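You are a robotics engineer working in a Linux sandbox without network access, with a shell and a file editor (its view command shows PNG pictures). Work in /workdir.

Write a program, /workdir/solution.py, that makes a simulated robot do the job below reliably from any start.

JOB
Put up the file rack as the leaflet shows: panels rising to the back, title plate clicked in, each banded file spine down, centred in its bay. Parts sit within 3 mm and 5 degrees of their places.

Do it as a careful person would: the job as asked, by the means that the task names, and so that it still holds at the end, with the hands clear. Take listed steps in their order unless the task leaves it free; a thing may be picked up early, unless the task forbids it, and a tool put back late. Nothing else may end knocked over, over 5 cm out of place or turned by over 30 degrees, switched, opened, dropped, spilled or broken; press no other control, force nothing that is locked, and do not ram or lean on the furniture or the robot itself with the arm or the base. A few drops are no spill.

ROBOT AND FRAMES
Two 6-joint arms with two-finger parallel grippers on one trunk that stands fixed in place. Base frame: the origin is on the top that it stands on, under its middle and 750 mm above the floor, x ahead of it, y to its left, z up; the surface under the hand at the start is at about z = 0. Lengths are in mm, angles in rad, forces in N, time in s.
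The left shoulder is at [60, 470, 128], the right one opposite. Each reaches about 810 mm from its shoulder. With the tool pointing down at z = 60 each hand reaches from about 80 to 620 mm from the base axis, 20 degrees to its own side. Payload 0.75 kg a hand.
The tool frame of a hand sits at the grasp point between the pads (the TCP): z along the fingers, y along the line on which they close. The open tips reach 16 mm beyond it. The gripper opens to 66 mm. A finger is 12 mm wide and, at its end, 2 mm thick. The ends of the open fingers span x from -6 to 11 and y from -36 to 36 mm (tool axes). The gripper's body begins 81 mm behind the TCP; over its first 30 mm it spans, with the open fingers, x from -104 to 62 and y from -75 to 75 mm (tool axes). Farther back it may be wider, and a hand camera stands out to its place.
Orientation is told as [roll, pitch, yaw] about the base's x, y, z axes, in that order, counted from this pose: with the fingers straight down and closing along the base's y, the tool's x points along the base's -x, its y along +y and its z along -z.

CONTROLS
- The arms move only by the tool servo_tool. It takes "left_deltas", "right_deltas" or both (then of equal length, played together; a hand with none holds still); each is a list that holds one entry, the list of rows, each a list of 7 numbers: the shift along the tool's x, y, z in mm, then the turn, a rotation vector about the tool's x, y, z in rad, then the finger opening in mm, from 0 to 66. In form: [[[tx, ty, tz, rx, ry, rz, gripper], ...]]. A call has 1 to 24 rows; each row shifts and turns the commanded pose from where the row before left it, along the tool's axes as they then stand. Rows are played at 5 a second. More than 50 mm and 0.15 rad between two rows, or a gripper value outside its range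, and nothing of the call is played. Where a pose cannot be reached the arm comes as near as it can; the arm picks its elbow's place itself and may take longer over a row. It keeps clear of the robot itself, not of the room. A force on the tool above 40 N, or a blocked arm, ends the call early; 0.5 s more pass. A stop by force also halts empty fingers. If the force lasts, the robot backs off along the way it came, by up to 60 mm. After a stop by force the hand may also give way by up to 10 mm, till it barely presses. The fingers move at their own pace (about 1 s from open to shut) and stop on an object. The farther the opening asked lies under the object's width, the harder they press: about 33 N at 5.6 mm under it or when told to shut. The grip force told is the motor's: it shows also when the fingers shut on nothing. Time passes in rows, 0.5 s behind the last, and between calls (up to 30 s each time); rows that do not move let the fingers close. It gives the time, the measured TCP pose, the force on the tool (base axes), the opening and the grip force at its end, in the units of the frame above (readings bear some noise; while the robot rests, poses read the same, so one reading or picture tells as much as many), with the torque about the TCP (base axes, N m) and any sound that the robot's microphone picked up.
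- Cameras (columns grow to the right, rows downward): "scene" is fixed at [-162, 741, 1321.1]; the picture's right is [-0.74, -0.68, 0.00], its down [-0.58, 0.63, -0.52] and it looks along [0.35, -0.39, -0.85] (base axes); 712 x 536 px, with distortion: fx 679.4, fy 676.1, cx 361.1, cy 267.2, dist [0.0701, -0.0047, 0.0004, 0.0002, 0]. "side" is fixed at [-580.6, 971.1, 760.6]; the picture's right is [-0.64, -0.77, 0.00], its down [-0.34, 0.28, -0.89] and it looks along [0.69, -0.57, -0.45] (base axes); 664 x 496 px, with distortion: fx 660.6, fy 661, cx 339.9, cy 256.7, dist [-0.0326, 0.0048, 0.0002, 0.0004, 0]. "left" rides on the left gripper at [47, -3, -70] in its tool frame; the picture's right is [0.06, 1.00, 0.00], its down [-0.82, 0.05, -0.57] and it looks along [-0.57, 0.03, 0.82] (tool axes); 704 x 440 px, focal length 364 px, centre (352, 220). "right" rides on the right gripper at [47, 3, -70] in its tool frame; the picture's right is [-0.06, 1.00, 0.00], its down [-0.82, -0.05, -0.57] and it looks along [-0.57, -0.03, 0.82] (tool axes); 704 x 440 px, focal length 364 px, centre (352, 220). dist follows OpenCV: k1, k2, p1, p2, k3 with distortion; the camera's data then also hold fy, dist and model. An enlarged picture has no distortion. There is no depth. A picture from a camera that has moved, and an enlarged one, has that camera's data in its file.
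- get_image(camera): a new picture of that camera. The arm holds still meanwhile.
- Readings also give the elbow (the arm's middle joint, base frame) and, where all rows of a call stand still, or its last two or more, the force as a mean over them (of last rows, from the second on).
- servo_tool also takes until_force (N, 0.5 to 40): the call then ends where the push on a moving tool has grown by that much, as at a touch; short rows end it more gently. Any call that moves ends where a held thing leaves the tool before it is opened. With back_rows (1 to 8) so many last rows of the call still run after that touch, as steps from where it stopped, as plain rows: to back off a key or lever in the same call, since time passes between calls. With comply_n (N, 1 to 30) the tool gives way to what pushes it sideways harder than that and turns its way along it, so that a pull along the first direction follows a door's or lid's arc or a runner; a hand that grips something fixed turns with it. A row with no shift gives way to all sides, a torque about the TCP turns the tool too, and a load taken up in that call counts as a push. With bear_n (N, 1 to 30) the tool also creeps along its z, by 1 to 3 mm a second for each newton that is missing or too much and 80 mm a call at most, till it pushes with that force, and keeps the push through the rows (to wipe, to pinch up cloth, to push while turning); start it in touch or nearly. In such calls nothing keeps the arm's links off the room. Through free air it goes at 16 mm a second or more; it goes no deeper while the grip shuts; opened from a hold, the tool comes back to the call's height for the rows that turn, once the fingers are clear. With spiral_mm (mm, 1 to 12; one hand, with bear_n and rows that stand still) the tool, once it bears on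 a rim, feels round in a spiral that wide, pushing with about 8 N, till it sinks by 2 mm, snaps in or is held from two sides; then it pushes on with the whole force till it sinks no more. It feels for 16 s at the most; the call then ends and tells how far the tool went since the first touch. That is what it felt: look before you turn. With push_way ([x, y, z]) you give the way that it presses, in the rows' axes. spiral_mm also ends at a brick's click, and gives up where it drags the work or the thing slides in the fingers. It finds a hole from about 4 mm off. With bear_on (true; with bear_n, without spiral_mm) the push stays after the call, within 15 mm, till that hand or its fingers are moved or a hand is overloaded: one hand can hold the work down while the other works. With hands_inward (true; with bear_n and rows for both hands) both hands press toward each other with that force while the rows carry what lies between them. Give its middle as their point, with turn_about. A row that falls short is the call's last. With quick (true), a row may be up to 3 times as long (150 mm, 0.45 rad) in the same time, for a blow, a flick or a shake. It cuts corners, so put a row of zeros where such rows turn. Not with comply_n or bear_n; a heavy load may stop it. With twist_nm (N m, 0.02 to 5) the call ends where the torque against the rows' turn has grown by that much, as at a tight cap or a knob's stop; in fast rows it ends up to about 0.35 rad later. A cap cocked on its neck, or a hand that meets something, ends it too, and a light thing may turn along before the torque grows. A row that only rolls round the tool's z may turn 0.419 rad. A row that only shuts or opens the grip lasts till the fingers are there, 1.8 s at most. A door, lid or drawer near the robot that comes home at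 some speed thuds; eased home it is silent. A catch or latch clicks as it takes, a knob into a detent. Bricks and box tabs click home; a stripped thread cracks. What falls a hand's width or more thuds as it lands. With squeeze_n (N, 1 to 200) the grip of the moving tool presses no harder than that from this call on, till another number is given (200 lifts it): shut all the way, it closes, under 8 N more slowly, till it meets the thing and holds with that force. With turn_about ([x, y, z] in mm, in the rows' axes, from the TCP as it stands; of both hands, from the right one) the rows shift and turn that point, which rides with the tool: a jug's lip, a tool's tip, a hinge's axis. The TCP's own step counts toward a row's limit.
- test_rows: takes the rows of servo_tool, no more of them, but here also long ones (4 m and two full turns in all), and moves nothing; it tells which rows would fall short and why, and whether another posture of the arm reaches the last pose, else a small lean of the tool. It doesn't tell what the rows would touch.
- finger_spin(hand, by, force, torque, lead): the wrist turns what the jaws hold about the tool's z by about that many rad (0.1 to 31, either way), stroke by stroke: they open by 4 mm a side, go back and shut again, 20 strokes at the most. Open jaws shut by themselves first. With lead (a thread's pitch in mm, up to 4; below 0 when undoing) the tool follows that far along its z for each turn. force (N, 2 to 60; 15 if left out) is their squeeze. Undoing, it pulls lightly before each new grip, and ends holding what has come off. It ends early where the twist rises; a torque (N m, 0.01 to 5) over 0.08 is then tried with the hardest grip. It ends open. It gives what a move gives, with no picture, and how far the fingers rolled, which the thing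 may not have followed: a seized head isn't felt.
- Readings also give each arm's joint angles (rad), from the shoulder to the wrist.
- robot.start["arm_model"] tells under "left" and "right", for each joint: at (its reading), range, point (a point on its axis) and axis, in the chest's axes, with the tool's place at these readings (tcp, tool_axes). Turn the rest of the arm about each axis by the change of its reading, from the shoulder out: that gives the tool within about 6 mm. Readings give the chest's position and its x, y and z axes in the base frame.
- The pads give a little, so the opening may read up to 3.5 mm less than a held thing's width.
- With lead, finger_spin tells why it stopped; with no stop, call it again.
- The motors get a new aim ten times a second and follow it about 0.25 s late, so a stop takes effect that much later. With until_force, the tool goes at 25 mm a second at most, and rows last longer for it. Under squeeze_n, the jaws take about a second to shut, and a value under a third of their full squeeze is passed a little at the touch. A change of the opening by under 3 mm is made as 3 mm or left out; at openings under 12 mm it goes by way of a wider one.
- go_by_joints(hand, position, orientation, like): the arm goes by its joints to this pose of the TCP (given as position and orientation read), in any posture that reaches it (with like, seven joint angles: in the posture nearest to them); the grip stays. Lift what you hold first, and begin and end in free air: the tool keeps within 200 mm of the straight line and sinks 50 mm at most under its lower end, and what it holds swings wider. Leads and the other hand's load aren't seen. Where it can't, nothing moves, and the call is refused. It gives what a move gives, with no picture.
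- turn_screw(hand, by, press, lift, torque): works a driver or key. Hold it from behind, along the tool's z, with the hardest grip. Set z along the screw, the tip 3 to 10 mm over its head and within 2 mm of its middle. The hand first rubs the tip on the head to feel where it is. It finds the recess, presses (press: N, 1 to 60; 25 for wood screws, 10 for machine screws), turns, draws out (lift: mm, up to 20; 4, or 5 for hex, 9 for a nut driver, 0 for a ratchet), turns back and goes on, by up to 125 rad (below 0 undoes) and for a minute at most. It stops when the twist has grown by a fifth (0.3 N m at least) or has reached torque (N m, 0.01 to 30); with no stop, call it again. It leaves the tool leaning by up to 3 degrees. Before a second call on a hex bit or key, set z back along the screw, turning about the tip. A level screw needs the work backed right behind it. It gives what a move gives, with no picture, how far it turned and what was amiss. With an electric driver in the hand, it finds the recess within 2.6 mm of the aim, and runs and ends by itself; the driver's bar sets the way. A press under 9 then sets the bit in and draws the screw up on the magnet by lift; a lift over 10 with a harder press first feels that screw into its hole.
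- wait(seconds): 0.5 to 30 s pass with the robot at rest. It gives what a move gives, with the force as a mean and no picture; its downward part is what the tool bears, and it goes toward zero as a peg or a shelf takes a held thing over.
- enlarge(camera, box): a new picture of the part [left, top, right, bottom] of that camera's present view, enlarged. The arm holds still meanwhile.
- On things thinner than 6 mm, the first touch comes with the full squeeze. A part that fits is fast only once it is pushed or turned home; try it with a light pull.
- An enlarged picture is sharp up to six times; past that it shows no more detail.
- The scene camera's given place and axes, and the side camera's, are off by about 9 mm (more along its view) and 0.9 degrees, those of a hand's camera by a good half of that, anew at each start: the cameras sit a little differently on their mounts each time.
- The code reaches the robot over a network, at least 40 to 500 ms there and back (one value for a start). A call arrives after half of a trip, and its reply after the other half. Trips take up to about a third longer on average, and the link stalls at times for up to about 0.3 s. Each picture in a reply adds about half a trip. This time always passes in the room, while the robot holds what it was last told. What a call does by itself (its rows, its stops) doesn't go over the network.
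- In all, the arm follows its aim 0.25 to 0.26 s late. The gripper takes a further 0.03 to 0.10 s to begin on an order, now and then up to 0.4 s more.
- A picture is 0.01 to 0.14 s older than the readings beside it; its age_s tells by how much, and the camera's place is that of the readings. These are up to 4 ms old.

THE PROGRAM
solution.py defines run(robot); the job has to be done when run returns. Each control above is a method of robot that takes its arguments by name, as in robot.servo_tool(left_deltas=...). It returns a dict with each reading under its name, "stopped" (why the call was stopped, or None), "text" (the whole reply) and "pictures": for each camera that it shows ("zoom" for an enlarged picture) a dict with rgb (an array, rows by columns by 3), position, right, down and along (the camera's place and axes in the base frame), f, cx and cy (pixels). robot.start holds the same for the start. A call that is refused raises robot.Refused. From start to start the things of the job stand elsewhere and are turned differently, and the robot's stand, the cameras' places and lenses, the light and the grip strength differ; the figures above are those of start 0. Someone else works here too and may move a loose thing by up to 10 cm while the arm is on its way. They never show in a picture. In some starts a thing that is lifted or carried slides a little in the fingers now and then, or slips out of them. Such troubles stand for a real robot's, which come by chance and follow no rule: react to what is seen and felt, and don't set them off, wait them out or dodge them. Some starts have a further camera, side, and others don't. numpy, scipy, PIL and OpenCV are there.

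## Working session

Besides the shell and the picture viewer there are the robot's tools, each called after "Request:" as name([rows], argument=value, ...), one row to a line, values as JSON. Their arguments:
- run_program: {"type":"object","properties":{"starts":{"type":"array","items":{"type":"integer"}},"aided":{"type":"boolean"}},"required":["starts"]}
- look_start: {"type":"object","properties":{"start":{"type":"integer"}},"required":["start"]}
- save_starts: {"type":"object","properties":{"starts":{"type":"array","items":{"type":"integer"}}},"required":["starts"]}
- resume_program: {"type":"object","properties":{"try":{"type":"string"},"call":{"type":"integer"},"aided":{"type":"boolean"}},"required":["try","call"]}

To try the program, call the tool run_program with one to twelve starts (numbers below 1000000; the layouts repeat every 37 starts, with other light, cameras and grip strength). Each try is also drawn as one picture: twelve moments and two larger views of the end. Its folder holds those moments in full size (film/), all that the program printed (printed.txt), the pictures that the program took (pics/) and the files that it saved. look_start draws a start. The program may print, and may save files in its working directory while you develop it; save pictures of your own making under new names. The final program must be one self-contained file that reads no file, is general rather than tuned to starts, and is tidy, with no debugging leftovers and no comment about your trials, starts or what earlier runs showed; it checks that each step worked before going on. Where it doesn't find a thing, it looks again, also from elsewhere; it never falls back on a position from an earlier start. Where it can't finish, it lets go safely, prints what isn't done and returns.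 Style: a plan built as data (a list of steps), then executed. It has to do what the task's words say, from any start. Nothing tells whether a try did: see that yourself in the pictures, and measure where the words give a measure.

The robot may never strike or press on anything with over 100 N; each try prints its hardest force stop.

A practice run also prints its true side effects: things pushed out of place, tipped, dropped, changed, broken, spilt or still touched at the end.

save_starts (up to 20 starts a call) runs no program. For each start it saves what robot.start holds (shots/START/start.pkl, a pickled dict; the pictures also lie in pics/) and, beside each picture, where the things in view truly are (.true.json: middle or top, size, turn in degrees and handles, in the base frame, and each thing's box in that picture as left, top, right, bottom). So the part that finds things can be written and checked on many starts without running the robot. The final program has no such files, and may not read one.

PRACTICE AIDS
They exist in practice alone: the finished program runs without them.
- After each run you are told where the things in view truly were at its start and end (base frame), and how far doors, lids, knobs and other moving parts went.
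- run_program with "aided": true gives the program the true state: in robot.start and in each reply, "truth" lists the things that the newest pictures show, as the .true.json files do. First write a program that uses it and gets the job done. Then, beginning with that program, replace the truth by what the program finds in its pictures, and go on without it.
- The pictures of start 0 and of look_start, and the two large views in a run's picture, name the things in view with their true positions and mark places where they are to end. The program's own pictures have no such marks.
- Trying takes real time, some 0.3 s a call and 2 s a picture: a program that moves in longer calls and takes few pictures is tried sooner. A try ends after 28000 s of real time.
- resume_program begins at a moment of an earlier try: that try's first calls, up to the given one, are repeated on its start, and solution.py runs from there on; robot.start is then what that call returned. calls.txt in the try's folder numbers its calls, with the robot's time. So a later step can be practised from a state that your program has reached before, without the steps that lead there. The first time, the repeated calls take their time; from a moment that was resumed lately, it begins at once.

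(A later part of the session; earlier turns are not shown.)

```bash
cd /workdir && ls && wc -l src/*.py && ls runs | tail -20
```

```text
bench.py
cams.py
col.pkl
d2.pkl
dev.py
dry.py
dryall.sh
e1.py
e2.py
e3.py
e4.py
e5.py
e6.py
e7.py
ed.py
kin0.py
lib0.py
m.png
m2.png
met.pkl
mk.py
mont.py
mounts.pkl
o0.txt
o1.txt
pics
plt.py
pnp.pkl
rep.py
runs
seq.pkl
shots
solution.py
src
src_v4
src_v5
src_v6
src_v7
src_v8
src_v9
start0
t.py
t1.py
t10.py
t11.py
t12.py
t13.py
t14.py
t15.py
t16.py
t17.py
t18.py
t19.py
t2.py
t20.py
t21.py
t22.py
t23.py
t24.py
t3.py
t4.py
t5.py
t6.py
t7.py
t8.py
t9.py
tab.py
th.pkl
vis0.py
   98 src/a_geom.py
   89 src/a_solid.py
  211 src/b_arm.py
  196 src/c_view.py
  133 src/d_things.py
   76 src/e_calib.py
  197 src/f_desk.py
  176 src/g_survey.py
  535 src/h_job.py
   69 src/x_dev.py
 1780 total
031_start230
031_start231
031_start232
031_start233
031_start234
031_start235
031_start236
032_start232
033_start232
034_start232
035_start232
036_start237
036_start238
036_start239
036_start240
036_start241
036_start242
036_start243
036_start244
037_start244
```

```bash
cd /workdir && cat src/h_job.py
```

```text
# ---------------------------------------------------------------- the job

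# Where the right camera watches from: its place and its aim, counted from the base, and its yaw in degrees.
POSTS = {"panel": [((-210, -130, 340), (30, 0, 60), 20), ((20, -250, 370), (40, 0, 80), 80)],
         "title": [((-240, -150, 220), (-104, 0, 35), 45)],
         "file": [((-250, -110, 330), (-50, -110, 95), 0), ((-250, -110, 330), (-30, 110, 85), 40)]}
STANDING = np.array([4, 4, 0.1, 0.4 * DEG, 0.02 * DEG, 1 * DEG])
PANEL_GRIPS = ((0, -10), (0, -20), (-20, -20), (-35, -20), (-35, -30))
LEAN = 2.6 * DEG
# How far the middles of the tallest panels may seem to be aside; the lower ones cannot lean as far.
LEAN_LIMITS = (1.8, 1.8, 2.2)
WIGGLE = (1, 2, 3, 4, 2, 0, -1, -2, -3, -4, -2, 0)


class Job(Survey):
    """The steps of putting up the rack. The left hand sets the parts in while the right one watches."""

    # How far beyond the middle of a bay the left hand has learnt to aim, along and across it.
    lead = np.zeros(2)

    # ---- measuring

    def fault(self, part):
        """How far the middle of a part is from its place: shift and turn in the axes of that place."""
        middle = shift(z=part.height / 2)
        return to_vector(inv(self.base.pose @ part.home @ middle) @ part.pose @ middle)

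    def foot(self, part):
        """Where the left end of a plate's foot is, counted from its place."""
        end = np.array([-min(part.length / 2, 60), 0, 0])
        return apply(inv(self.base.pose @ part.home) @ part.pose, end) - end

    def sits(self, plate):
        fault = self.fault(plate)
        return abs(fault[[0, 2]]).max() < 3.5 and abs(fault[1]) < 7.5 and norm(fault[3:]) < 5 * DEG

    def seat(self, part):
        """Take it that a part rests in its place on the base, as nearly where it was seen as it can."""
        fault = self.fault(part)
        lean = shift(z=10) @ turn("x", LEAN * np.clip(np.round(fault[3] / LEAN), -1, 1)) @ shift(z=-10)
        foot = (inv(self.base.pose @ part.home) @ part.pose)[:2, 3]
        part.support = self.base
        part.local = part.home @ (flat_pose(*foot, fault[5]) if part.kind == "file" else lean)

    def measure_rack(self, views, freedoms):
        """Measure the base with all that has been put on it, and these further things."""
        riders = [part for part in self.riders(self.base) if part not in freedoms]
        settled = [part.local for part in riders]
        shares = self.measure(views, {self.base: ON_DESK, **dict.fromkeys(riders, SETTLED), **freedoms})
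        for part, local in zip(riders, settled):
            part.local = local
        return shares

    def take_post(self, kind):
        """Bring the right camera to where it sees a part go in, and see where the base stands now."""
        eye, target, yaw = POSTS[kind][0]
        for _ in range(3):
            before = self.base.pose
            view = self.look(self.right, apply(before, eye), apply(before, target), yaw * DEG)
            shares = self.measure_rack([view], {})
            NOTE('post', self, self.base, shares, [view] if shares[self.base] < 0.75 else [])  # DEV
            if shares[self.base] > 0.75:
                return
            self.locate([view], self.base, on_desk(before), (112, 112, 32 * DEG), (8, 8, 4 * DEG))
            shares = self.measure_rack([view], {})
            NOTE('POST', self, self.base, shares, [view])  # DEV
            if shares[self.base] < 0.5:
                self.base.pose, eye = before, np.add(eye, (-20, 40, 50))
            elif way_length(before, self.base.pose) < 15:
                return
        raise Trouble("the base is not to be seen")

    def views_of(self, part):
        """Close pictures from each of the right camera's posts: of the base, and of a plate or a file's corner."""
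        views = []
        for eye, target, yaw in POSTS[part.kind][::-1]:
            self.turn_to(self.right, apply(self.base.pose, eye), apply(self.base.pose, target), yaw * DEG)
            end = apply(part.pose, corners(np.sign(target[1]) * np.array([70, 200]), [0], (-30, 150)))
            views += [self.shoot(self.right, end if part.kind == "file" else part.corners),
                      self.shoot(self.right, self.base.corners)]
        return views

    def watch(self, part, spans, freedom):
        """Measure a part that is at or over its place against the base. Gives how far off it was thought to be."""
        views = self.views_of(part)
        rack = [self.base, *(rider for rider in self.riders(self.base) if rider is not part)]
        self.align(views, rack)
        self.measure(views, {**dict.fromkeys(rack, np.zeros(6)), self.base: ON_DESK})
        before = part.pose
        self.follow_up(views, part, spans, freedom)
        shares = self.measure_rack(views, {part: freedom})
        NOTE('watch', self, part, shares, views)  # DEV
        if shares[part] < (0.66 if part.kind == "file" else 0.75) or shares[self.base] < 0.7:
            part.pose = before
            raise Trouble(f"the {part.name} or the base is not where it should be")
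        return way_length(before, part.pose)

    def watch_load(self):
        """Measure how the left hand's load sits in the fingers, where it may have slid."""
        arm, part = self.left, self.left.load
        arm.take(part, centred(arm.in_hand))
        try:
            return self.watch(part, (24, 24, 4 * (part is not self.title), 0, 16 * DEG, 0), IN_HAND)
        finally:
            arm.in_hand = inv(arm.pose) @ part.pose

    def check_plate(self, plate):
        """See that a plate sits in its slot. Gives what is left of its fault."""
        plate.support, plate.local = self.base, plate.home
        self.watch(plate, (0, 0, 0, plate.height / 20, 0, 0), SETTLED + [1.5, 0, 3, 0, 1 * DEG, 0])
        if not self.sits(plate):
            raise Trouble(f"the {plate.name} does not sit in its slot")
        fault = self.fault(plate)
        self.seat(plate)
        return fault

    # ---- looking again

    def seek_at_home(self, part, _):
        part.support = part.local = None
        self.take_post(part.kind)
        part.pose = self.base.pose @ part.home @ shift(z=0 if part.kind == "file" else 8)
        spans = (32, 0, 8, 0, 0, 3 * DEG) if part.kind == "file" else (16, 12, 0, part.height / 15, 12 * DEG, 0)
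        self.watch(part, spans, IN_HAND)
        part.rest_on(self.base)

    def seek_on_desk(self, file, attempt):
        file.support, file.local = None, self.spot()
        views = [self.look(self.left, apply(file.pose, (x, y + 20 * attempt, 430)), apply(file.pose, (0, 0, 200)),
                           -90 * DEG) for x, y in ((260, -60), (200, -160))]
        self.locate(views, file, on_desk(file.pose), (120, 120, 30 * DEG), (6, 12, 3 * DEG))
        shares = self.measure(views, {file: STANDING})
        NOTE('desk', self, file, shares, views)  # DEV
        if shares[file] < 0.7:
            raise Trouble(f"the {file.name} does not stand before the rack")

    def seek(self, part, attempt):
        """Look for a part that no hand holds at each place where it may stand, the nearest one first."""
        places = {self.seek_at_home: self.base.pose @ part.home, self.find_part: part.source.pose @ part.stored}
        if part.kind == "file":
            places[self.seek_on_desk] = self.spot()
        last, support = part.pose, part.support
        self.rest(self.left)
        for look in [*sorted(places, key=lambda look: dist(places[look][:2, 3], last[:2, 3])), self.find_source]:
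            with suppress(Trouble):
                return look(part, attempt - 1)
        part.support = support
        part.pose = last
        raise Trouble(f"the {part.name} is not to be found")

    # ---- handling

    def reach_for(self, arm, part, grip, opening):
        """Put the open fingers round a part, with the tool at `grip` in the part's frame."""
        arm.grip(opening)
        self.travel(arm, part.pose @ shift(z=45) @ grip)
        if part.kind == "file" or part.support is not self.base:
            view = self.shoot(arm)
            self.locate([view], part, on_desk(part.pose), (12, 0, 3 * DEG), (2, 2, 1 * DEG))
            row = [file for file in self.riders(self.stand) if len(self.visible(view, file)) > 40]
            shares = self.measure([view], dict.fromkeys([part, *row], IN_SLOT * [1, 1, 1, 0.3, 1, 1]))
            NOTE('hover %s' % np.array(list(shares.values())), self, part, shares, [view])  # DEV
            if shares[part] < 0.7 or (part.support is self.stand and min(shares.values()) < 0.3):
                raise Trouble(f"the {part.name} is not where it was")
        arm.go(part.pose @ shift(z=27) @ grip, pace=15, within=1.2)
        arm.go(part.pose @ grip, pace=15, within=1.2)

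    def grasp(self, arm, part, grip, opening):
        self.reach_for(arm, part, grip, opening)
        arm.grip(0)
        if not -2.5 < arm.gap - part.thickness < 1.5:
            self.release(arm, opening)
            raise Trouble(f"the {part.name} is not between the fingers")
        part.rest_on(None)
        arm.take(part, centred(inv(arm.pose) @ part.pose))

    def holding(self, arm, pose):
        """The tool pose at which the arm's load has this pose."""
        return pose @ inv(arm.in_hand)

    def lift(self, arm, height, pace):
        arm.go(shift(z=height) @ arm.pose, pace=pace)

    def release(self, arm, *openings):
        arm.take(None, None)
        for opening in openings:
            arm.grip(opening)
        arm.go(shift(z=50) @ arm.pose, pace=15)

    def over_home(self, part, height, along=0.0, tilt=0.0, aside=0.0):
        """The left tool's pose with the part over its place, tilted about the left end of its foot."""
        end = shift(-min(part.length / 2, 60))
        return self.holding(self.left, self.base.pose @ part.home @ shift(along, aside, height)
                            @ end @ turn("y", -tilt * DEG) @ inv(end))

    def enter_slot(self, plate):
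        """Put one corner of the held plate's foot into its slot, then the rest of the foot."""
        arm, rim = self.left, BASE_TOP - plate.home[2, 3]
        for _ in range(3):
            for height in (28, 16, 16):
                arm.go(self.over_home(plate, rim + height, 4, 4), pace=12)
                if self.watch_load() < 8:
                    break
            arm.go(self.over_home(plate, rim + 3, 4, 4), pace=10, within=0.6)
            c0 = self.foot(plate)  # DEV
            arm.go(self.over_home(plate, rim - 5, 4, 4), pace=8, free=False)
            c1 = self.foot(plate)  # DEV
            if self.foot(plate)[2] > rim - 2.5:
                arm.feel([self.over_home(plate, rim - 5, 4, 4, aside) for aside in WIGGLE])
            print('    enter', c0, c1, self.foot(plate))  # DEV
            if self.foot(plate)[2] < rim - 2.5:
                arm.go(*(self.over_home(plate, rim - depth, along, tilt)
                         for depth, along, tilt in ((5, -2.5, 4), (6, -2.5, 2), (9, -1, 0))), pace=5, free=False)
                print('    level', self.foot(plate))  # DEV
                if self.foot(plate)[2] < rim - 6.5 and abs(self.foot(plate)[1]) < 5:
                    return
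        raise Trouble(f"the {plate.name} does not find its slot")

    def press_home(self, tool_at):
        """Press ever harder, the left tool going to `tool_at(depth)`, until a click is heard."""
        for depth in range(4, 25, 4):
            if not self.left.clicked:
                self.left.go(tool_at(depth), pace=8, free=False)
                print('    press', depth, self.left.pose[2, 3].round(1), self.left.force)  # DEV
        self.left.go(self.left.pose, free=False)

    # ---- the base

    def base_goal(self):
        """Where the base is to stand: as it was found, or as far left of that as its files need at the stand."""
        ends = apply(inv(self.stand.pose) @ self.first_place, [(x, -180, 0) for x in (-50, 90)])
        return shift(y=np.clip(132 - ends[:, 1].min(), 0, 42)) @ self.first_place

    def base_grip(self, way):
        """A free arm that reaches the bar between the base's middle slots all the way, and its grip."""
        for pitch, (arm, side) in product((0, -20, -35), ((self.left, 1), (self.right, -1))):
            grip = tool_pose((0, 20 * side, BASE_TOP + 9), -90 * DEG * side, pitch * DEG)
            if not arm.load and all(arm.reaches(shift(*part * way, 35) @ self.base.pose @ grip, 0.15)
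                                    for part in (0, 1)):
                return arm, grip
        return None, None

    def make_room(self, attempt):
        """Slide the base to where it is to stand, if it is not there and can still be held by its middle."""
        if attempt:
            self.take_post("panel")
        way, slack = (self.base_goal() - self.base.pose)[:2, 3], (8, 12, 20, np.inf)[attempt]
        arm, grip = self.base_grip(way)
        if (way[1] < slack and norm(way) < slack + 15) or len(self.riders(self.base)) > 1 or not arm:
            return
        self.rest(self.other(arm))
        arm.grip(38)
        self.travel(arm, shift(z=35) @ self.base.pose @ grip)
        view = self.shoot(arm)
        shares = self.measure_rack([view], {})
        NOTE('room', self, self.base, shares, [view])  # DEV
        if shares[self.base] < 0.7:
            self.rest(arm)
            raise Trouble("the base is not where it was")
        goal = self.base.pose @ grip
        arm.go(shift(z=11) @ goal, pace=10, within=0.7)
        arm.go(shift(z=-2) @ goal, pace=6, free=False)
        print('    room', way, (arm.pose - goal)[:3, 3])  # DEV
        if (arm.pose - goal)[2, 3] > 3:
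            arm.feel([shift(x, 0, -2) @ goal for x in WIGGLE])
        arm.grip(0)
        start, held = arm.pose, 28 < arm.gap < 36
        if held:
            arm.go(shift(*way) @ start, pace=10, free=False)
            arm.go(shift(*2 * way - (arm.pose - start)[:2, 3]) @ start, pace=10, free=False)
            print('    room', arm.gap, (arm.pose - start)[:3, 3])  # DEV
            self.base.pose = shift(*(arm.pose - start)[:2, 3]) @ self.base.pose
            arm.go(arm.pose, free=False)
        self.release(arm, 38)
        self.rest(arm)
        self.take_post("panel")
        if not held or dist(self.base_goal()[:2, 3], self.base.pose[:2, 3]) > 12:
            raise Trouble("the base has not come along")

    # ---- the plates

    def plate_grip(self, plate):
        """The grip nearest to the middle of a plate's top with which the left arm reaches well to its place."""
        if plate is self.title:
            return tool_pose((0, 0, plate.height + 3))
        grips = [tool_pose((x, 0, plate.height - 7), 0, pitch * DEG) for x, pitch in PANEL_GRIPS]
        over = self.base.pose @ plate.home @ shift(20, 0, 60)
        return next((grip for grip in grips if self.left.reaches(over @ grip, 0.25)), grips[-1])

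    def put_plate(self, plate, attempt):
        """Take a panel or the title plate from where it stands and set it into its slot."""
        arm = self.left
        if attempt and not arm.load:
            self.seek(plate, attempt)
            if self.sits(plate):
                return self.check_plate(plate)
        if not arm.load:
            in_holder = plate.support is self.holder
            self.grasp(arm, plate, self.plate_grip(plate), 24 if plate is self.title else 34)
            self.lift(arm, 25, 10)
            if in_holder and plate is not self.title:
                self.lift(arm, 140, 30)
        if attempt:
            self.make_room(attempt)
        self.take_post(plate.kind)
        hover = self.over_home(plate, 55)
        if arm.miss(hover) > 60:
            self.travel(arm, hover, [[shift(-30, 100, 110) @ hover, shift(-10, 30, 60) @ hover]] * (plate.height > 50))
        self.enter_slot(plate)
        if plate is self.title:
            arm.clicked = False
            self.press_home(lambda depth: self.over_home(plate, -depth))
            self.release(arm, 16)
        else:
            arm.go(self.over_home(plate, -3), pace=8, free=False)
            print('    in', self.foot(plate))  # DEV
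            self.release(arm, 10, 24)
        self.check_plate(plate)

    def click_title(self, _):
        """If the title plate has not clicked in yet, press it home with the shut fingertips."""
        arm, title = self.left, self.title
        if arm.clicked:
            return
        self.take_post("title")
        self.check_plate(title)
        top = tool_pose(apply(title.pose, (0, 0, title.height + 16)), yaw_of(self.base.pose) - 45 * DEG)
        arm.grip(0)
        self.travel(arm, shift(z=25) @ top)
        arm.go(shift(z=3) @ top, pace=10, within=0.6)
        self.press_home(lambda depth: shift(z=-depth) @ top)
        self.release(arm)
        if self.check_plate(title)[2] > 1.2 and not arm.clicked:
            raise Trouble("the title plate does not click in")

    def tap_base(self):
        """Touch a free corner of the base: a panel that only balances tips over at that."""
        arm, top = self.left, self.base.pose @ tool_pose((-95, 100, BASE_TOP + 16), -90 * DEG, -20 * DEG)
        self.travel(arm, shift(z=25) @ top)
        arm.go(shift(z=9) @ top, pace=10, within=1.5)
        for height in range(6, -9, -2):
            arm.go(shift(z=height) @ top, pace=6, free=False)
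            if (arm.pose - top)[2, 3] > height + 2:
                break
        print('    tap', (self.left.pose - top)[:3, 3], self.left.force)  # DEV
        self.release(arm)

    def stand_up(self, panel):
        """Pinch the top of a panel in its slot, bring it upright under the right camera's eye, and let go."""
        arm, panel.local = self.left, panel.home
        self.reach_for(arm, panel, shift(z=5) @ self.plate_grip(panel), 26)
        arm.grip(0)
        for _ in range(4):
            lean = self.check_plate(panel)[3] * panel.height
            if abs(lean) < 1.2:
                break
            arm.go(shift(*lean * panel.pose[:3, 1]) @ arm.pose, pace=6, free=False)
        self.release(arm, 10, 22)

    def straighten(self, _):
        """Stand up again those panels that lean so far in their slots that their middles are out of place."""
        self.take_post("panel")
        for _ in range(4):
            self.tap_base()
            self.travel(self.left, self.base.pose @ tool_pose((20, 200, 300), -90 * DEG, -20 * DEG))
            leaning = [panel for panel, limit in zip(self.panels, LEAN_LIMITS) if abs(self.check_plate(panel)[1]) > limit]
            if not leaning:
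                return
            for panel in leaning:
                self.stand_up(panel)
        raise Trouble("a panel keeps leaning")

    # ---- the files

    def spot(self):
        """The free place on the desk, before the rack, where a file changes hands."""
        x = np.clip(self.base.corners[:, 0].min() - 45, 80, 112)
        return flat_pose(x, self.base.pose[1, 3] / 2 + 20, 90 * DEG)

    def fetch_file(self, file, attempt):
        """With the right hand, stand a file on the free desk before the rack, turned as it will go in."""
        arm, spot = self.right, self.spot()
        self.rest(self.left)
        if attempt and not arm.load:
            self.seek(file, attempt)
            if file.support is not self.stand:
                return self.rest(arm)
        if not arm.load:
            self.grasp(arm, file, tool_pose((0, 0, file.height - 6), 0, -35 * DEG), 33)
            lifted = [self.holding(arm, file.pose @ shift(x, 0, z)) for x, z in ((-5, 15), (-40, 60))]
            arm.go(lifted[0], pace=10)
            arm.go(lifted[1], pace=20)
        start = self.stand.pose @ file.stored
        y, between = apply(start, (-200, 0, 0))[1], (apply(start, (-200, 0, 0))[1] + spot[1, 3]) / 2
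        high = [start @ shift(-70, 0, 170), start @ shift(-100, 0, 275),
                flat_pose(200, y, yaw_of(start) / 2 + 45 * DEG) @ shift(z=280),
                flat_pose(115, between, 90 * DEG) @ shift(z=200)]
        low = [start @ shift(-170, 0, 65), flat_pose(70, y - 30, 30 * DEG) @ shift(z=70),
               flat_pose(95, between, 65 * DEG) @ shift(z=70)]
        ways = [high, low] if way_length(file.pose, start) < 150 else []
        self.travel(arm, self.holding(arm, spot @ shift(z=30)),
                    [[self.holding(arm, pose) for pose in way] for way in ways], 30)
        arm.go(self.holding(arm, spot @ shift(z=10)), pace=12, within=1.5)
        arm.go(self.holding(arm, spot @ shift(z=-6)), pace=8, free=False)
        print('    stand', fv(to_vector(inv(spot) @ file.pose)))  # DEV
        file.pose = flat_pose(*file.pose[:2, 3], yaw_of(file.pose))
        self.release(arm, 60)
        self.rest(arm)

    def put_file(self, file, attempt):
        """With the left hand, take a file from the desk and stand it in the middle of its bay."""
        arm = self.left
        if attempt and not arm.load:
            self.seek(file, attempt)
        if not arm.load:
            opening = 27 if file.support is self.base else 60
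            self.grasp(arm, file, tool_pose((0, 0, file.height - 6), np.pi, -35 * DEG), opening)
            self.lift(arm, 20, 10)
        height = max(panel.height for panel in self.panels if abs(panel.home[0, 3] - file.home[0, 3]) < 30)
        if abs(self.fault(file)[1]) > 12 or self.fault(file)[2] > height - 30:
            along = min(range(0, 300, 20), key=lambda along: not arm.reaches(self.over_home(file, height, along), 0.1))
            hover = self.over_home(file, height, along)
            self.travel(arm, hover, [[shift(0, along, height + 30) @ arm.pose, shift(-80, 0, 20) @ hover]], 30)
            self.take_post("file")
            arm.go(self.over_home(file, height - 10, along), pace=10, within=1.5)
            arm.go(self.over_home(file, height - 60, along), self.over_home(file, 40, 20), pace=18)
        else:
            self.take_post("file")
        if self.watch_load() > 8:
            arm.go(self.over_home(file, 20), pace=12)
            self.watch_load()
        for tolerance in np.arange(1, 2.1, 0.2):
            arm.go(self.over_home(file, 5, self.lead[0], 0, self.lead[1]), pace=8, within=0.6)
            arm.go(self.over_home(file, -4, self.lead[0], 0, self.lead[1]), pace=6, free=False)
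            print('    down', fv(self.fault(file)), self.lead)  # DEV
            miss = self.off_centre(file)
            self.lead = self.lead - 0.3 * np.clip(miss, -2, 2)
            if norm(miss) < tolerance:
                break
        self.release(arm, 27)
        if norm(self.off_centre(file)) > 2.1 + 0.2 * attempt:
            raise Trouble(f"the {file.name} does not stand in the middle of its bay")

    def off_centre(self, file):
        """Measure how far a file that stands in its bay is from the middle of it, along and across."""
        self.seat(file)
        self.watch(file, (8, 0, 8, 0, 0, 3 * DEG), STANDING)
        self.seat(file)
        return (inv(file.home) @ file.local)[:2, 3]

    # ---- ending, and getting out of trouble

    def clear_hands(self, _):
        self.rest(self.left)
        self.rest(self.right)

    def recover(self):
        """See what each hand still holds, and draw it up a little if it is close to something."""
        for arm in (self.left, self.right):
            with suppress(Trouble):
                arm.grip(arm.opening)
            if arm.load and abs(arm.gap - arm.load.thickness) > 3:
                arm.take(None, None)
            with suppress(Trouble):
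                if not arm.load and arm.opening < 12:
                    arm.grip(min(arm.gap + 12, 66))
                if self.room(arm, [arm.angles + arm.offset])[0] < 15:
                    arm.go(shift(z=40) @ arm.pose, pace=15, free=False)
            if arm.load:
                arm.load.rest_on(None)

    def give_up(self):
        """Put down what the hands hold, where it came from if there is a way there, and clear them."""
        for arm in (self.left, self.right):
            if part := arm.load:
                with suppress(Trouble):
                    place = (self.spot() if arm is self.left and part.kind == "file"
                             else part.source.pose @ part.stored)
                    self.travel(arm, self.holding(arm, shift(z=55) @ place), pace=20)
                with suppress(Trouble):
                    arm.go(shift(z=-part.pose[2, 3]) @ arm.pose, pace=6, free=False, until_force=12)
                with suppress(Trouble):
                    self.release(arm, part.thickness + 12)
            with suppress(Trouble):
                self.rest(arm)


# What is to be done, the action (it takes the attempt's number), and whether the later steps depend on it.
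Step = namedtuple("Step", "name action vital", defaults=[True])


def make_plan(job):
    """The steps in the leaflet's order."""
    plan = [Step("find the base", job.get_bearings), Step("find the files", job.find_files),
            Step("find the panels", job.find_panels), Step("find the title plate", partial(job.find_part, job.title)),
            Step("mark off the rest of the desk", job.fence)]
    for plate in [*job.panels, job.title]:
        plan += [Step("make room for the files", job.make_room)] * (plate in job.panels[:2])
        plan += [Step(f"put in the {plate.name}", partial(job.put_plate, plate))]
    plan += [Step("click the title plate in", job.click_title),
             Step("straighten the panels", job.straighten, vital=False)]
    for file in job.files:
        plan += [Step(f"fetch the {file.name}", partial(job.fetch_file, file)),
                 Step(f"put in the {file.name}", partial(job.put_file, file))]
    return plan + [Step("clear the hands", job.clear_hands)]


def carry_out(job, step, attempts=4):
    for attempt in range(attempts):
        if STEP(job, step.name, attempt): continue  # DEV
        try:
            step.action(attempt)
            return True
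        except Trouble as trouble:
            print(f"Could not {step.name}: {trouble}.")
            job.recover()
    return False


def run(robot):
    robot = Rec(robot)  # DEV
    job = Job(robot)
    plan, undone = make_plan(job), []
    plan = RESUMED(job, plan)  # DEV
    for k, step in enumerate(plan):
        if carry_out(job, step):
            continue
        if step.vital:
            undone += plan[k:]
            job.give_up()
            break
        undone.append(step)
    print("Not done: " + "; ".join(step.name for step in undone) if undone else "The rack is put up.")
```

```bash
cd /workdir && cat src/a_geom.py src/a_solid.py src/b_arm.py
```

```text
import re
from collections import namedtuple
from contextlib import suppress
from copy import copy
from functools import lru_cache, partial
from itertools import islice, permutations, product
from math import dist

import cv2
import numpy as np
from numpy.linalg import norm
from scipy.ndimage import gaussian_filter1d
from scipy.optimize import least_squares, minimize
from scipy.spatial import ConvexHull
from scipy.spatial.distance import cdist
from scipy.spatial.transform import Rotation

DEG = np.pi / 180


# ---------------------------------------------------------------- rigid poses

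def shift(x=0.0, y=0.0, z=0.0):
    T = np.eye(4)
    T[:3, 3] = x, y, z
    return T


def turn(axis, angle):
    """A turn about the axis "x", "y" or "z"."""
    i, j = {"x": (1, 2), "y": (2, 0), "z": (0, 1)}[axis]
    T = np.eye(4)
    T[i, i] = T[j, j] = np.cos(angle)
    T[j, i] = np.sin(angle)
    T[i, j] = -T[j, i]
    return T


def to_pose(v):
    """The pose for a shift v[:3] and a rotation vector v[3:]."""
    T = shift(*v[:3])
    T[:3, :3] = cv2.Rodrigues(np.array(v[3:6], float))[0]
    return T


def to_vector(T):
    return np.r_[T[:3, 3], Rotation.from_matrix(T[:3, :3]).as_rotvec()]


def inv(T):
    U = np.eye(4)
    U[:3, :3] = T[:3, :3].T
    U[:3, 3] = -T[:3, :3].T @ T[:3, 3]
    return U


def apply(T, points):
    return np.asarray(points, float) @ T[:3, :3].T + T[:3, 3]


def blend(A, B, s):
    """The pose at the fraction s of the straight way from A to B."""
    return A @ to_pose(s * to_vector(inv(A) @ B))


def way_length(A, B):
    """The way from one pose to another in mm; a turn counts with a lever of 330 mm."""
    step = to_vector(inv(A) @ B)
    return max(norm(step[:3]), 330 * norm(step[3:]))


def step_counts(poses, step):
    return [int(way_length(A, B) / step) + 1 for A, B in zip(poses, poses[1:])]


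def spreads(mm, degrees):
    return np.r_[[mm] * 3, [degrees * DEG] * 3]


def flat_pose(x, y, yaw):
    return shift(x, y) @ turn("z", yaw)


def yaw_of(T):
    return np.arctan2(T[1, 0], T[0, 0])


DOWN = np.diag([-1.0, 1.0, -1.0, 1.0])


def tool_pose(position, yaw=0.0, pitch=0.0):
    """Fingers down, turned by yaw; a positive pitch makes the camera look more steeply down."""
    return shift(*position) @ turn("z", yaw) @ turn("y", pitch) @ DOWN


class Trouble(Exception):
    """A step did not work."""



# ---------------------------------------------------------------- shapes

class Solid:
    """A convex body that may be in the way of a hand or of a line of sight."""

    def __init__(self, corners):
        corners = np.array(corners, float)
        hull = ConvexHull(corners)
        self.planes = np.unique(hull.equations.round(5), axis=0)
        pairs = {tuple(sorted(pair)) for a, b, c in hull.simplices for pair in ((a, b), (b, c), (a, c))}
        lines = [np.linspace(corners[a], corners[b], min(int(dist(corners[a], corners[b]) / 25) + 2, 16))
                 for a, b in pairs]
        self.points = np.unique(np.vstack(lines).round(3), axis=0)
        self.centre = corners.mean(0)
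        self.radius = norm(corners - self.centre, axis=1).max()

    def heights(self, points):
        return points @ self.planes[:, :3].T + self.planes[:, 3]

    def distance(self, points):
        return self.heights(points).max(-1)

    def hides(self, points, eye, grow=-0.3):
        a, b = self.heights(points) - grow, self.heights(eye) - grow
        cut = a / np.where(abs(a - b) > 1e-9, a - b, 1e-9)
        enter = np.where(a > 0, np.where(b > 0, 2, cut), 0).max(-1)
        leave = np.where(b > 0, np.where(a > 0, -1, cut), 1).min(-1)
        return enter < leave


def corners(xs, ys, zs):
    return list(product(xs, ys, zs))


def box(xs, ys, zs):
    return Solid(corners(xs, ys, zs))


def clearances(movers, others, enough):
    """The least distance between two lists of (pose, solid), for each of the movers' many poses."""
    least = np.full(len(movers[0][0]), float(enough))
    for pose, b in others:
        into = np.linalg.inv(pose)
        for poses, a in movers:
            T = into @ poses
            near = b.distance(T[:, :3, :3] @ a.centre + T[:, :3, 3]) < a.radius + least
            if near.any():
                R, t = T[near, :3, :3], T[near, None, :3, 3]
                least[near] = np.min([least[near], b.distance(a.points @ R.transpose(0, 2, 1) + t).min(1),
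                                      a.distance((b.points - t) @ R).min(1)], axis=0)
    return least


@lru_cache(maxsize=None)
def fingers(gap):
    return [Solid(corners((-5, 10), (s * gap / 2, s * (gap / 2 + 4)), (16,))
                  + corners((-30, 26), (s * gap / 2, s * (gap / 2 + 34)), (-70,))) for s in (-1, 1)]


HAND_BODY = [box((-104, 62), (-38, 38), (-125, -81)), box((-35, 62), (-75, 75), (-125, -81)),
             box((-35, 45), (-38, 38), (-225, -125))]
FOREARM = box((-35, 35), (-35, 35), (-40, 300))
UPPER_ARM = Solid(corners((-95, -25), (-40, 40), (-300,)) + corners((-90, 35), (-40, 40), (35,)))
PEDESTAL = box((-80, 80), (-80, 80), (-128, 45))
MAST = [box((-50, 50), (-50, 50), (0, 50)),
        Solid(corners((-25, 25), (-25, 25), (50,)) + corners((-220, -170), (-25, 25), (700,)))]


def edge(a, b, outward, sign=0, step=6.0):
    """Samples along an edge: point, direction, outward direction, and +1 if outside is brighter."""
    a, b = np.array(a, float), np.array(b, float)
    count = max(1, round(norm(b - a) / step))
    points = a + (b - a) * ((np.arange(count) + 0.5) / count)[:, None]
    return np.c_[points, np.tile(np.r_[(b - a) / norm(b - a), outward, sign], (count, 1))]


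def rectangle(x, z, half_x, half_y, sign=0, step=6.0):
    """The edges of a level rectangle."""
    return np.vstack(
        [edge((x + s * half_x, 1 - half_y, z), (x + s * half_x, half_y - 1, z), (s, 0, 0), sign, step)
         for s in (-1, 1)]
        + [edge((x + 2 - half_x, s * half_y, z), (x + half_x - 2, s * half_y, z), (0, s, 0), sign, min(step, half_x / 3))
           for s in (-1, 1)])


def moved(T, edges):
    return np.c_[apply(T, edges[:, :3]), edges[:, 3:6] @ T[:3, :3].T, edges[:, 6:9] @ T[:3, :3].T, edges[:, 9]]

# ---------------------------------------------------------------- the arms

class Arm:
    """One arm: its kinematics, its reading errors and moves that allow for joint friction.

    Joint angles are counted so that both arms look alike. True angles are the
    read ones plus `offset`; all poses given to or by this class are true ones.
    """

    UPPER, CRANK, FORE, HAND = 300.15, 59.57, 300.05, 199.83
    LOW = np.array([-3.0, -1.78, 0.3, -3.0, 0.12, -3.0])
    HIGH = np.array([3.0, 1.19, 3.05, 3.0, 2.16, 3.0])
    MIRROR = np.array([-1, 1, 1, -1, 1, -1])
    SIGHT = np.array([-np.sin(28 * DEG), 0, np.cos(28 * DEG)])
    # Weights of the terms of `lag_terms` (first sag, then friction), and how far they may be off.
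    LAG = np.array([-4, 17, 5.5, 6.5, 1, 9, 2.3, 2.2, 6.6, 8.5, 6.9, 1.7, 3.3, 2.3]) * 1e-3
    LAG_SPREAD = np.array([2, 2, 2, 2, 2, 2, 1, 0.4, 1.5, 1.2, 1, 0.4, 0.7, 0.5]) * 1e-3

    def __init__(self, robot, side):
        start = robot.start
        self.robot, self.side = robot, side
        self.shoulder = np.round(np.add(start["arm_model"][side]["point"][1], start["chest position"]))
        self.offset = np.zeros(6)
        self.load = self.in_hand = None
        self.clicked = False
        self.read(start)
        self.opening = float(np.clip(self.gap, 0, 66))
        self.mount = self.told_mount = inv(self.pose) @ camera_pose(start["pictures"][side])
        self.lag = self.LAG.copy()
        self.aim = self.command(self.angles, np.zeros(6))
        self.doubt = np.diag(np.r_[spreads(2, 0.3), self.LAG_SPREAD] ** 2)

    def frames(self, q):
        """Poses of the upper arm and the forearm, both at the elbow, and of the tool."""
        upper = shift(*self.shoulder) @ turn("z", q[0]) @ turn("y", q[1]) @ shift(self.CRANK, 0, self.UPPER)
        fore = upper @ turn("y", q[2])
        return upper, fore, (fore @ shift(z=self.FORE) @ turn("z", q[3]) @ turn("y", q[4]) @ turn("z", q[5])
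                             @ shift(z=self.HAND))

    def solids(self, path=None):
        """The links and the hand as (pose, solid): as they stand, or with one pose for each step of a path."""
        upper, fore, tool = (self.frames(self.angles + self.offset) if path is None
                             else np.array([self.frames(q) for q in path]).swapaxes(0, 1))
        gap = round(self.load.thickness if self.load else self.opening)
        return [(upper, UPPER_ARM), (fore, FOREARM)] + [(tool, solid) for solid in HAND_BODY + fingers(gap)]

    def fk(self, q):
        return self.frames(q)[2]

    def ik(self, T):
        """Joint angles for a tool pose. Beyond reach the elbow's angle falls below its limit."""
        w = T[:3, 3] - self.HAND * T[:3, 2] - self.shoulder
        upper, crank = np.hypot(self.UPPER, self.CRANK), np.arctan2(self.CRANK, self.UPPER)
        cosine = (w @ w - upper ** 2 - self.FORE ** 2) / (2 * upper * self.FORE)
        bend = np.arccos(np.clip(cosine, -1, 1))
        q0 = np.arctan2(w[1], w[0])
        q1 = (np.arctan2(np.hypot(w[0], w[1]), w[2]) - crank
              - np.arctan2(self.FORE * np.sin(bend), upper + self.FORE * np.cos(bend)))
        q2 = bend + crank
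        R = (turn("z", q0) @ turn("y", q1 + q2))[:3, :3].T @ T[:3, :3]
        return np.array([q0, q1, q2 - max(0.0, cosine - 1), np.arctan2(R[1, 2], R[0, 2]),
                         np.arccos(np.clip(R[2, 2], -1, 1)), np.arctan2(R[2, 1], -R[2, 0])])

    def slack(self, q):
        """How far true joint angles stay inside their ranges (negative: outside)."""
        return np.minimum(q - self.offset - self.LOW, self.HIGH - q + self.offset)

    def reaches(self, T, margin=0.04):
        return self.slack(self.ik(T)).min() > margin

    def read(self, reply):
        """Take in a reply: the coarse joint readings are refined by the finer tool position."""
        self.reply = reply
        q = np.delete(reply[self.side + "_joint angles"], 2) * (1 if self.side == "right" else self.MIRROR)
        here = self.fk(q)[:3, 3]
        J = np.array([self.fk(q + d)[:3, 3] - here for d in np.eye(6) * 1e-4]).T / 1e-4
        self.angles = q + J.T @ np.linalg.solve(J @ J.T + 1e4 * np.eye(3), reply[self.side + "_position"] - here)
        self.gap = reply[self.side + "_finger_gap"]
        self.force = np.array(reply[self.side + "_force"], float)
        self.clicked |= bool(re.search(r"heard:.*(snap|click)", reply["text"]))
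        if self.load:
            self.load.pose = self.pose @ self.in_hand

    @property
    def pose(self):
        return self.fk(self.angles + self.offset)

    def lag_terms(self, q, ways):
        """The terms by which joints come to rest off their command, having moved in these directions."""
        _, fore, tool = self.frames(q)
        elbow, wrist, tcp = ((point - self.shoulder) @ [np.cos(q[0]), np.sin(q[0]), 0] / 300
                             for point in (fore[:3, 3], tool[:3, 3] - self.HAND * tool[:3, 2], tool[:3, 3]))
        droop = np.cross(tool[:3, 2], [0, 0, -1]) @ (fore @ turn("z", q[3]))[:3, :3]
        terms = np.zeros((6, len(self.LAG)))
        terms[[1, 1, 1, 2, 2, 3, 4], range(7)] = 1, wrist, tcp - wrist, 1, wrist - elbow, droop[2], droop[1]
        terms[[0, 1, 1, 2, 3, 4, 5], range(7, 14)] = -ways[[0, 1, 1, 2, 3, 4, 5]] * [1, 1, wrist, 1, 1, 1, 1]
        return terms

    def command(self, q, ways):
        return self.fk(q - self.lag_terms(q, ways) @ self.lag)

    def blur(self, mm, degrees):
        """Grow less sure of the pose that the controller aims at."""
        self.doubt[:6, :6] += np.diag(spreads(mm, degrees) ** 2)

    def learn(self, ways, trusted):
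        """A Kalman filter's update of the controller's aim and the lag's weights, after a free move."""
        q, terms = self.ik(self.aim), self.lag_terms(self.angles, ways)
        J = np.array([self.ik(self.aim @ to_pose(d)) - q for d in np.eye(6) * 1e-5]).T / 1e-5
        noise = J * spreads(0.3, 0.11) ** 2 @ J.T + np.diag(np.where(trusted, 1e-3, 0.02) ** 2)
        H = np.c_[J, terms]
        gain = self.doubt @ H.T @ np.linalg.inv(H @ self.doubt @ H.T + noise)
        step = gain @ (self.angles - q - terms @ self.lag)
        self.aim, self.lag = self.aim @ to_pose(step[:6]), self.lag + step[6:]
        self.doubt = self.doubt - gain @ H @ self.doubt

    def send(self, aims, **options):
        """Play commanded poses, one a row."""
        rows = [[*map(float, to_vector(inv(a) @ b)), float(self.opening)] for a, b in zip([self.aim, *aims], aims)]
        try:
            self.read(self.robot.servo_tool(**{self.side + "_deltas": [rows]}, **options))
        except self.robot.Refused as refusal:
            raise Trouble(f"a move of the {self.side} arm was refused: {refusal}") from None
        back, carry = inv(aims[-1]) @ self.aim, np.eye(len(self.doubt))
        carry[:3, :3] = carry[3:6, 3:6] = back[:3, :3]
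        carry[:3, 3:6] = np.cross(back[:3, 3], back[:3, :3], axis=0)
        self.doubt = carry @ self.doubt @ carry.T
        far = np.sqrt(way_length(self.aim, aims[-1]) / 300)
        self.blur(0.2 + far * (1.0 if self.load else 0.4), 0.04 + far * (0.15 if self.load else 0.05))
        self.aim = aims[-1]
        if self.reply["stopped"] or "out of reach" in self.reply["text"]:
            self.aim = self.fk(self.angles)
            self.blur(6, 1)
            raise Trouble(f"the {self.side} arm was stopped: {self.reply['stopped'] or 'no way there'}")

    def drive(self, path, free=True, **options):
        """Go through read joint angles, each joint led by as much as it will lag."""
        path = np.vstack([self.angles, path])
        ways = np.clip(np.diff(path, axis=0) / 6e-4, -1, 1)
        aims = [self.aim]
        for aim in map(self.command, [*path, path[-1]], [ways[0], *ways, ways[-1]]):
            last, parts = aims[-1], int(way_length(aims[-1], aim) / 48) + 1
            aims += [blend(last, aim, (k + 1) / parts) for k in range(parts)]
        for k in range(1, len(aims), 24):
            self.send(aims[k:k + 24], **options)
        DRIVES.append((self.side, path, self.angles.copy(), free))  # DEV
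        if free:
            self.learn(ways[-1], (ways[-1] * (path[-1] - path[-5:])).max(0) > 0.002)

    def route(self, poses, counts=None, about=np.eye(4)):
        """Closely spaced true joint angles through the poses; the frame `about` moves on straight lines."""
        path, back = [self.ik(poses[0])], inv(about)
        for A, B, count in zip(poses, poses[1:], counts or step_counts(poses, 15)):
            step = to_vector(inv(A @ about) @ B @ about)
            path += [self.ik(A @ about @ to_pose(step * (k + 1) / count) @ back) for k in range(count)]

    def follow(self, path, pace=40.0, free=True, **options):
        """Move along a route by about `pace` mm a row at most, easing in and out of each call."""
        if self.slack(path[1:]).min() < -0.03:
            raise Trouble(f"the {self.side} arm cannot reach {np.round(self.fk(path[-1])[:3, 3])}")
        poses = [self.fk(q) for q in path]
        marks = np.cumsum([0] + [max(way_length(a, b), 250 * abs(p - q).max(), 1e-3)
                                 for a, b, p, q in zip(poses, poses[1:], path, path[1:])])
        calls = int(marks[-1] / (15 * pace)) + 1
        for call in range(calls):
            for rows in range(1, 21):
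                eased = np.cumsum(np.minimum(np.minimum(np.arange(1, rows + 1), np.arange(rows, 0, -1)), 4))
                if eased[-1] * pace / 4 >= marks[-1] / calls:
                    break
            where = (call + eased / eased[-1]) / calls * marks[-1]
            self.drive(np.array([np.interp(where, marks, joint) for joint in path.T]).T - self.offset,
                       free, **options)

    def miss(self, T):
        """How far the tool is from a pose, in mm; a degree counts as 2 mm."""
        step = to_vector(inv(self.pose) @ T)
        return max(norm(step[:3]), 2 * norm(step[3:]) / DEG)

    def go(self, *poses, pace=40.0, within=None, free=True, **options):
        """Go through the poses, then close in on the last one until it is met within so many mm."""
        self.follow(self.route([self.pose, *poses]), pace, free, **options)
        for _ in range(4):
            if within is None or self.miss(poses[-1]) < within:
                break
            self.follow(self.route([self.pose, poses[-1]]), pace)

    def feel(self, poses):
        """Go through a few poses in touch with something, one a row."""
        self.drive([self.ik(T) - self.offset for T in poses], free=False)

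    def grip(self, opening):
        self.opening = opening
        self.send([self.aim] * 2)

    def gaze(self, eye, target, yaw):
        """The tool pose at which the camera, from `eye`, sees the target between the fingers."""
        way = np.subtract(target, eye) / norm(np.subtract(target, eye))
        across = [-np.sin(yaw), np.cos(yaw), 0]
        T = np.eye(4)
        T[:3, :3] = Rotation.align_vectors([way, across], [self.SIGHT, [0, 1, 0]], [np.inf, 1])[0].as_matrix()
        T[:3, 3] = eye - T[:3, :3] @ self.mount[:3, 3]
        return T

    def take(self, thing, in_hand):
        """Note that the hand now bears a thing, or with None, that it no longer does."""
        change = (thing.weight if thing else 0) - (self.load.weight if self.load else 0)
        self.load, self.in_hand = thing, in_hand
        self.aim = shift(z=-0.7 * change) @ self.aim
        self.blur(0.4 * abs(change), 0.08 * abs(change))
```

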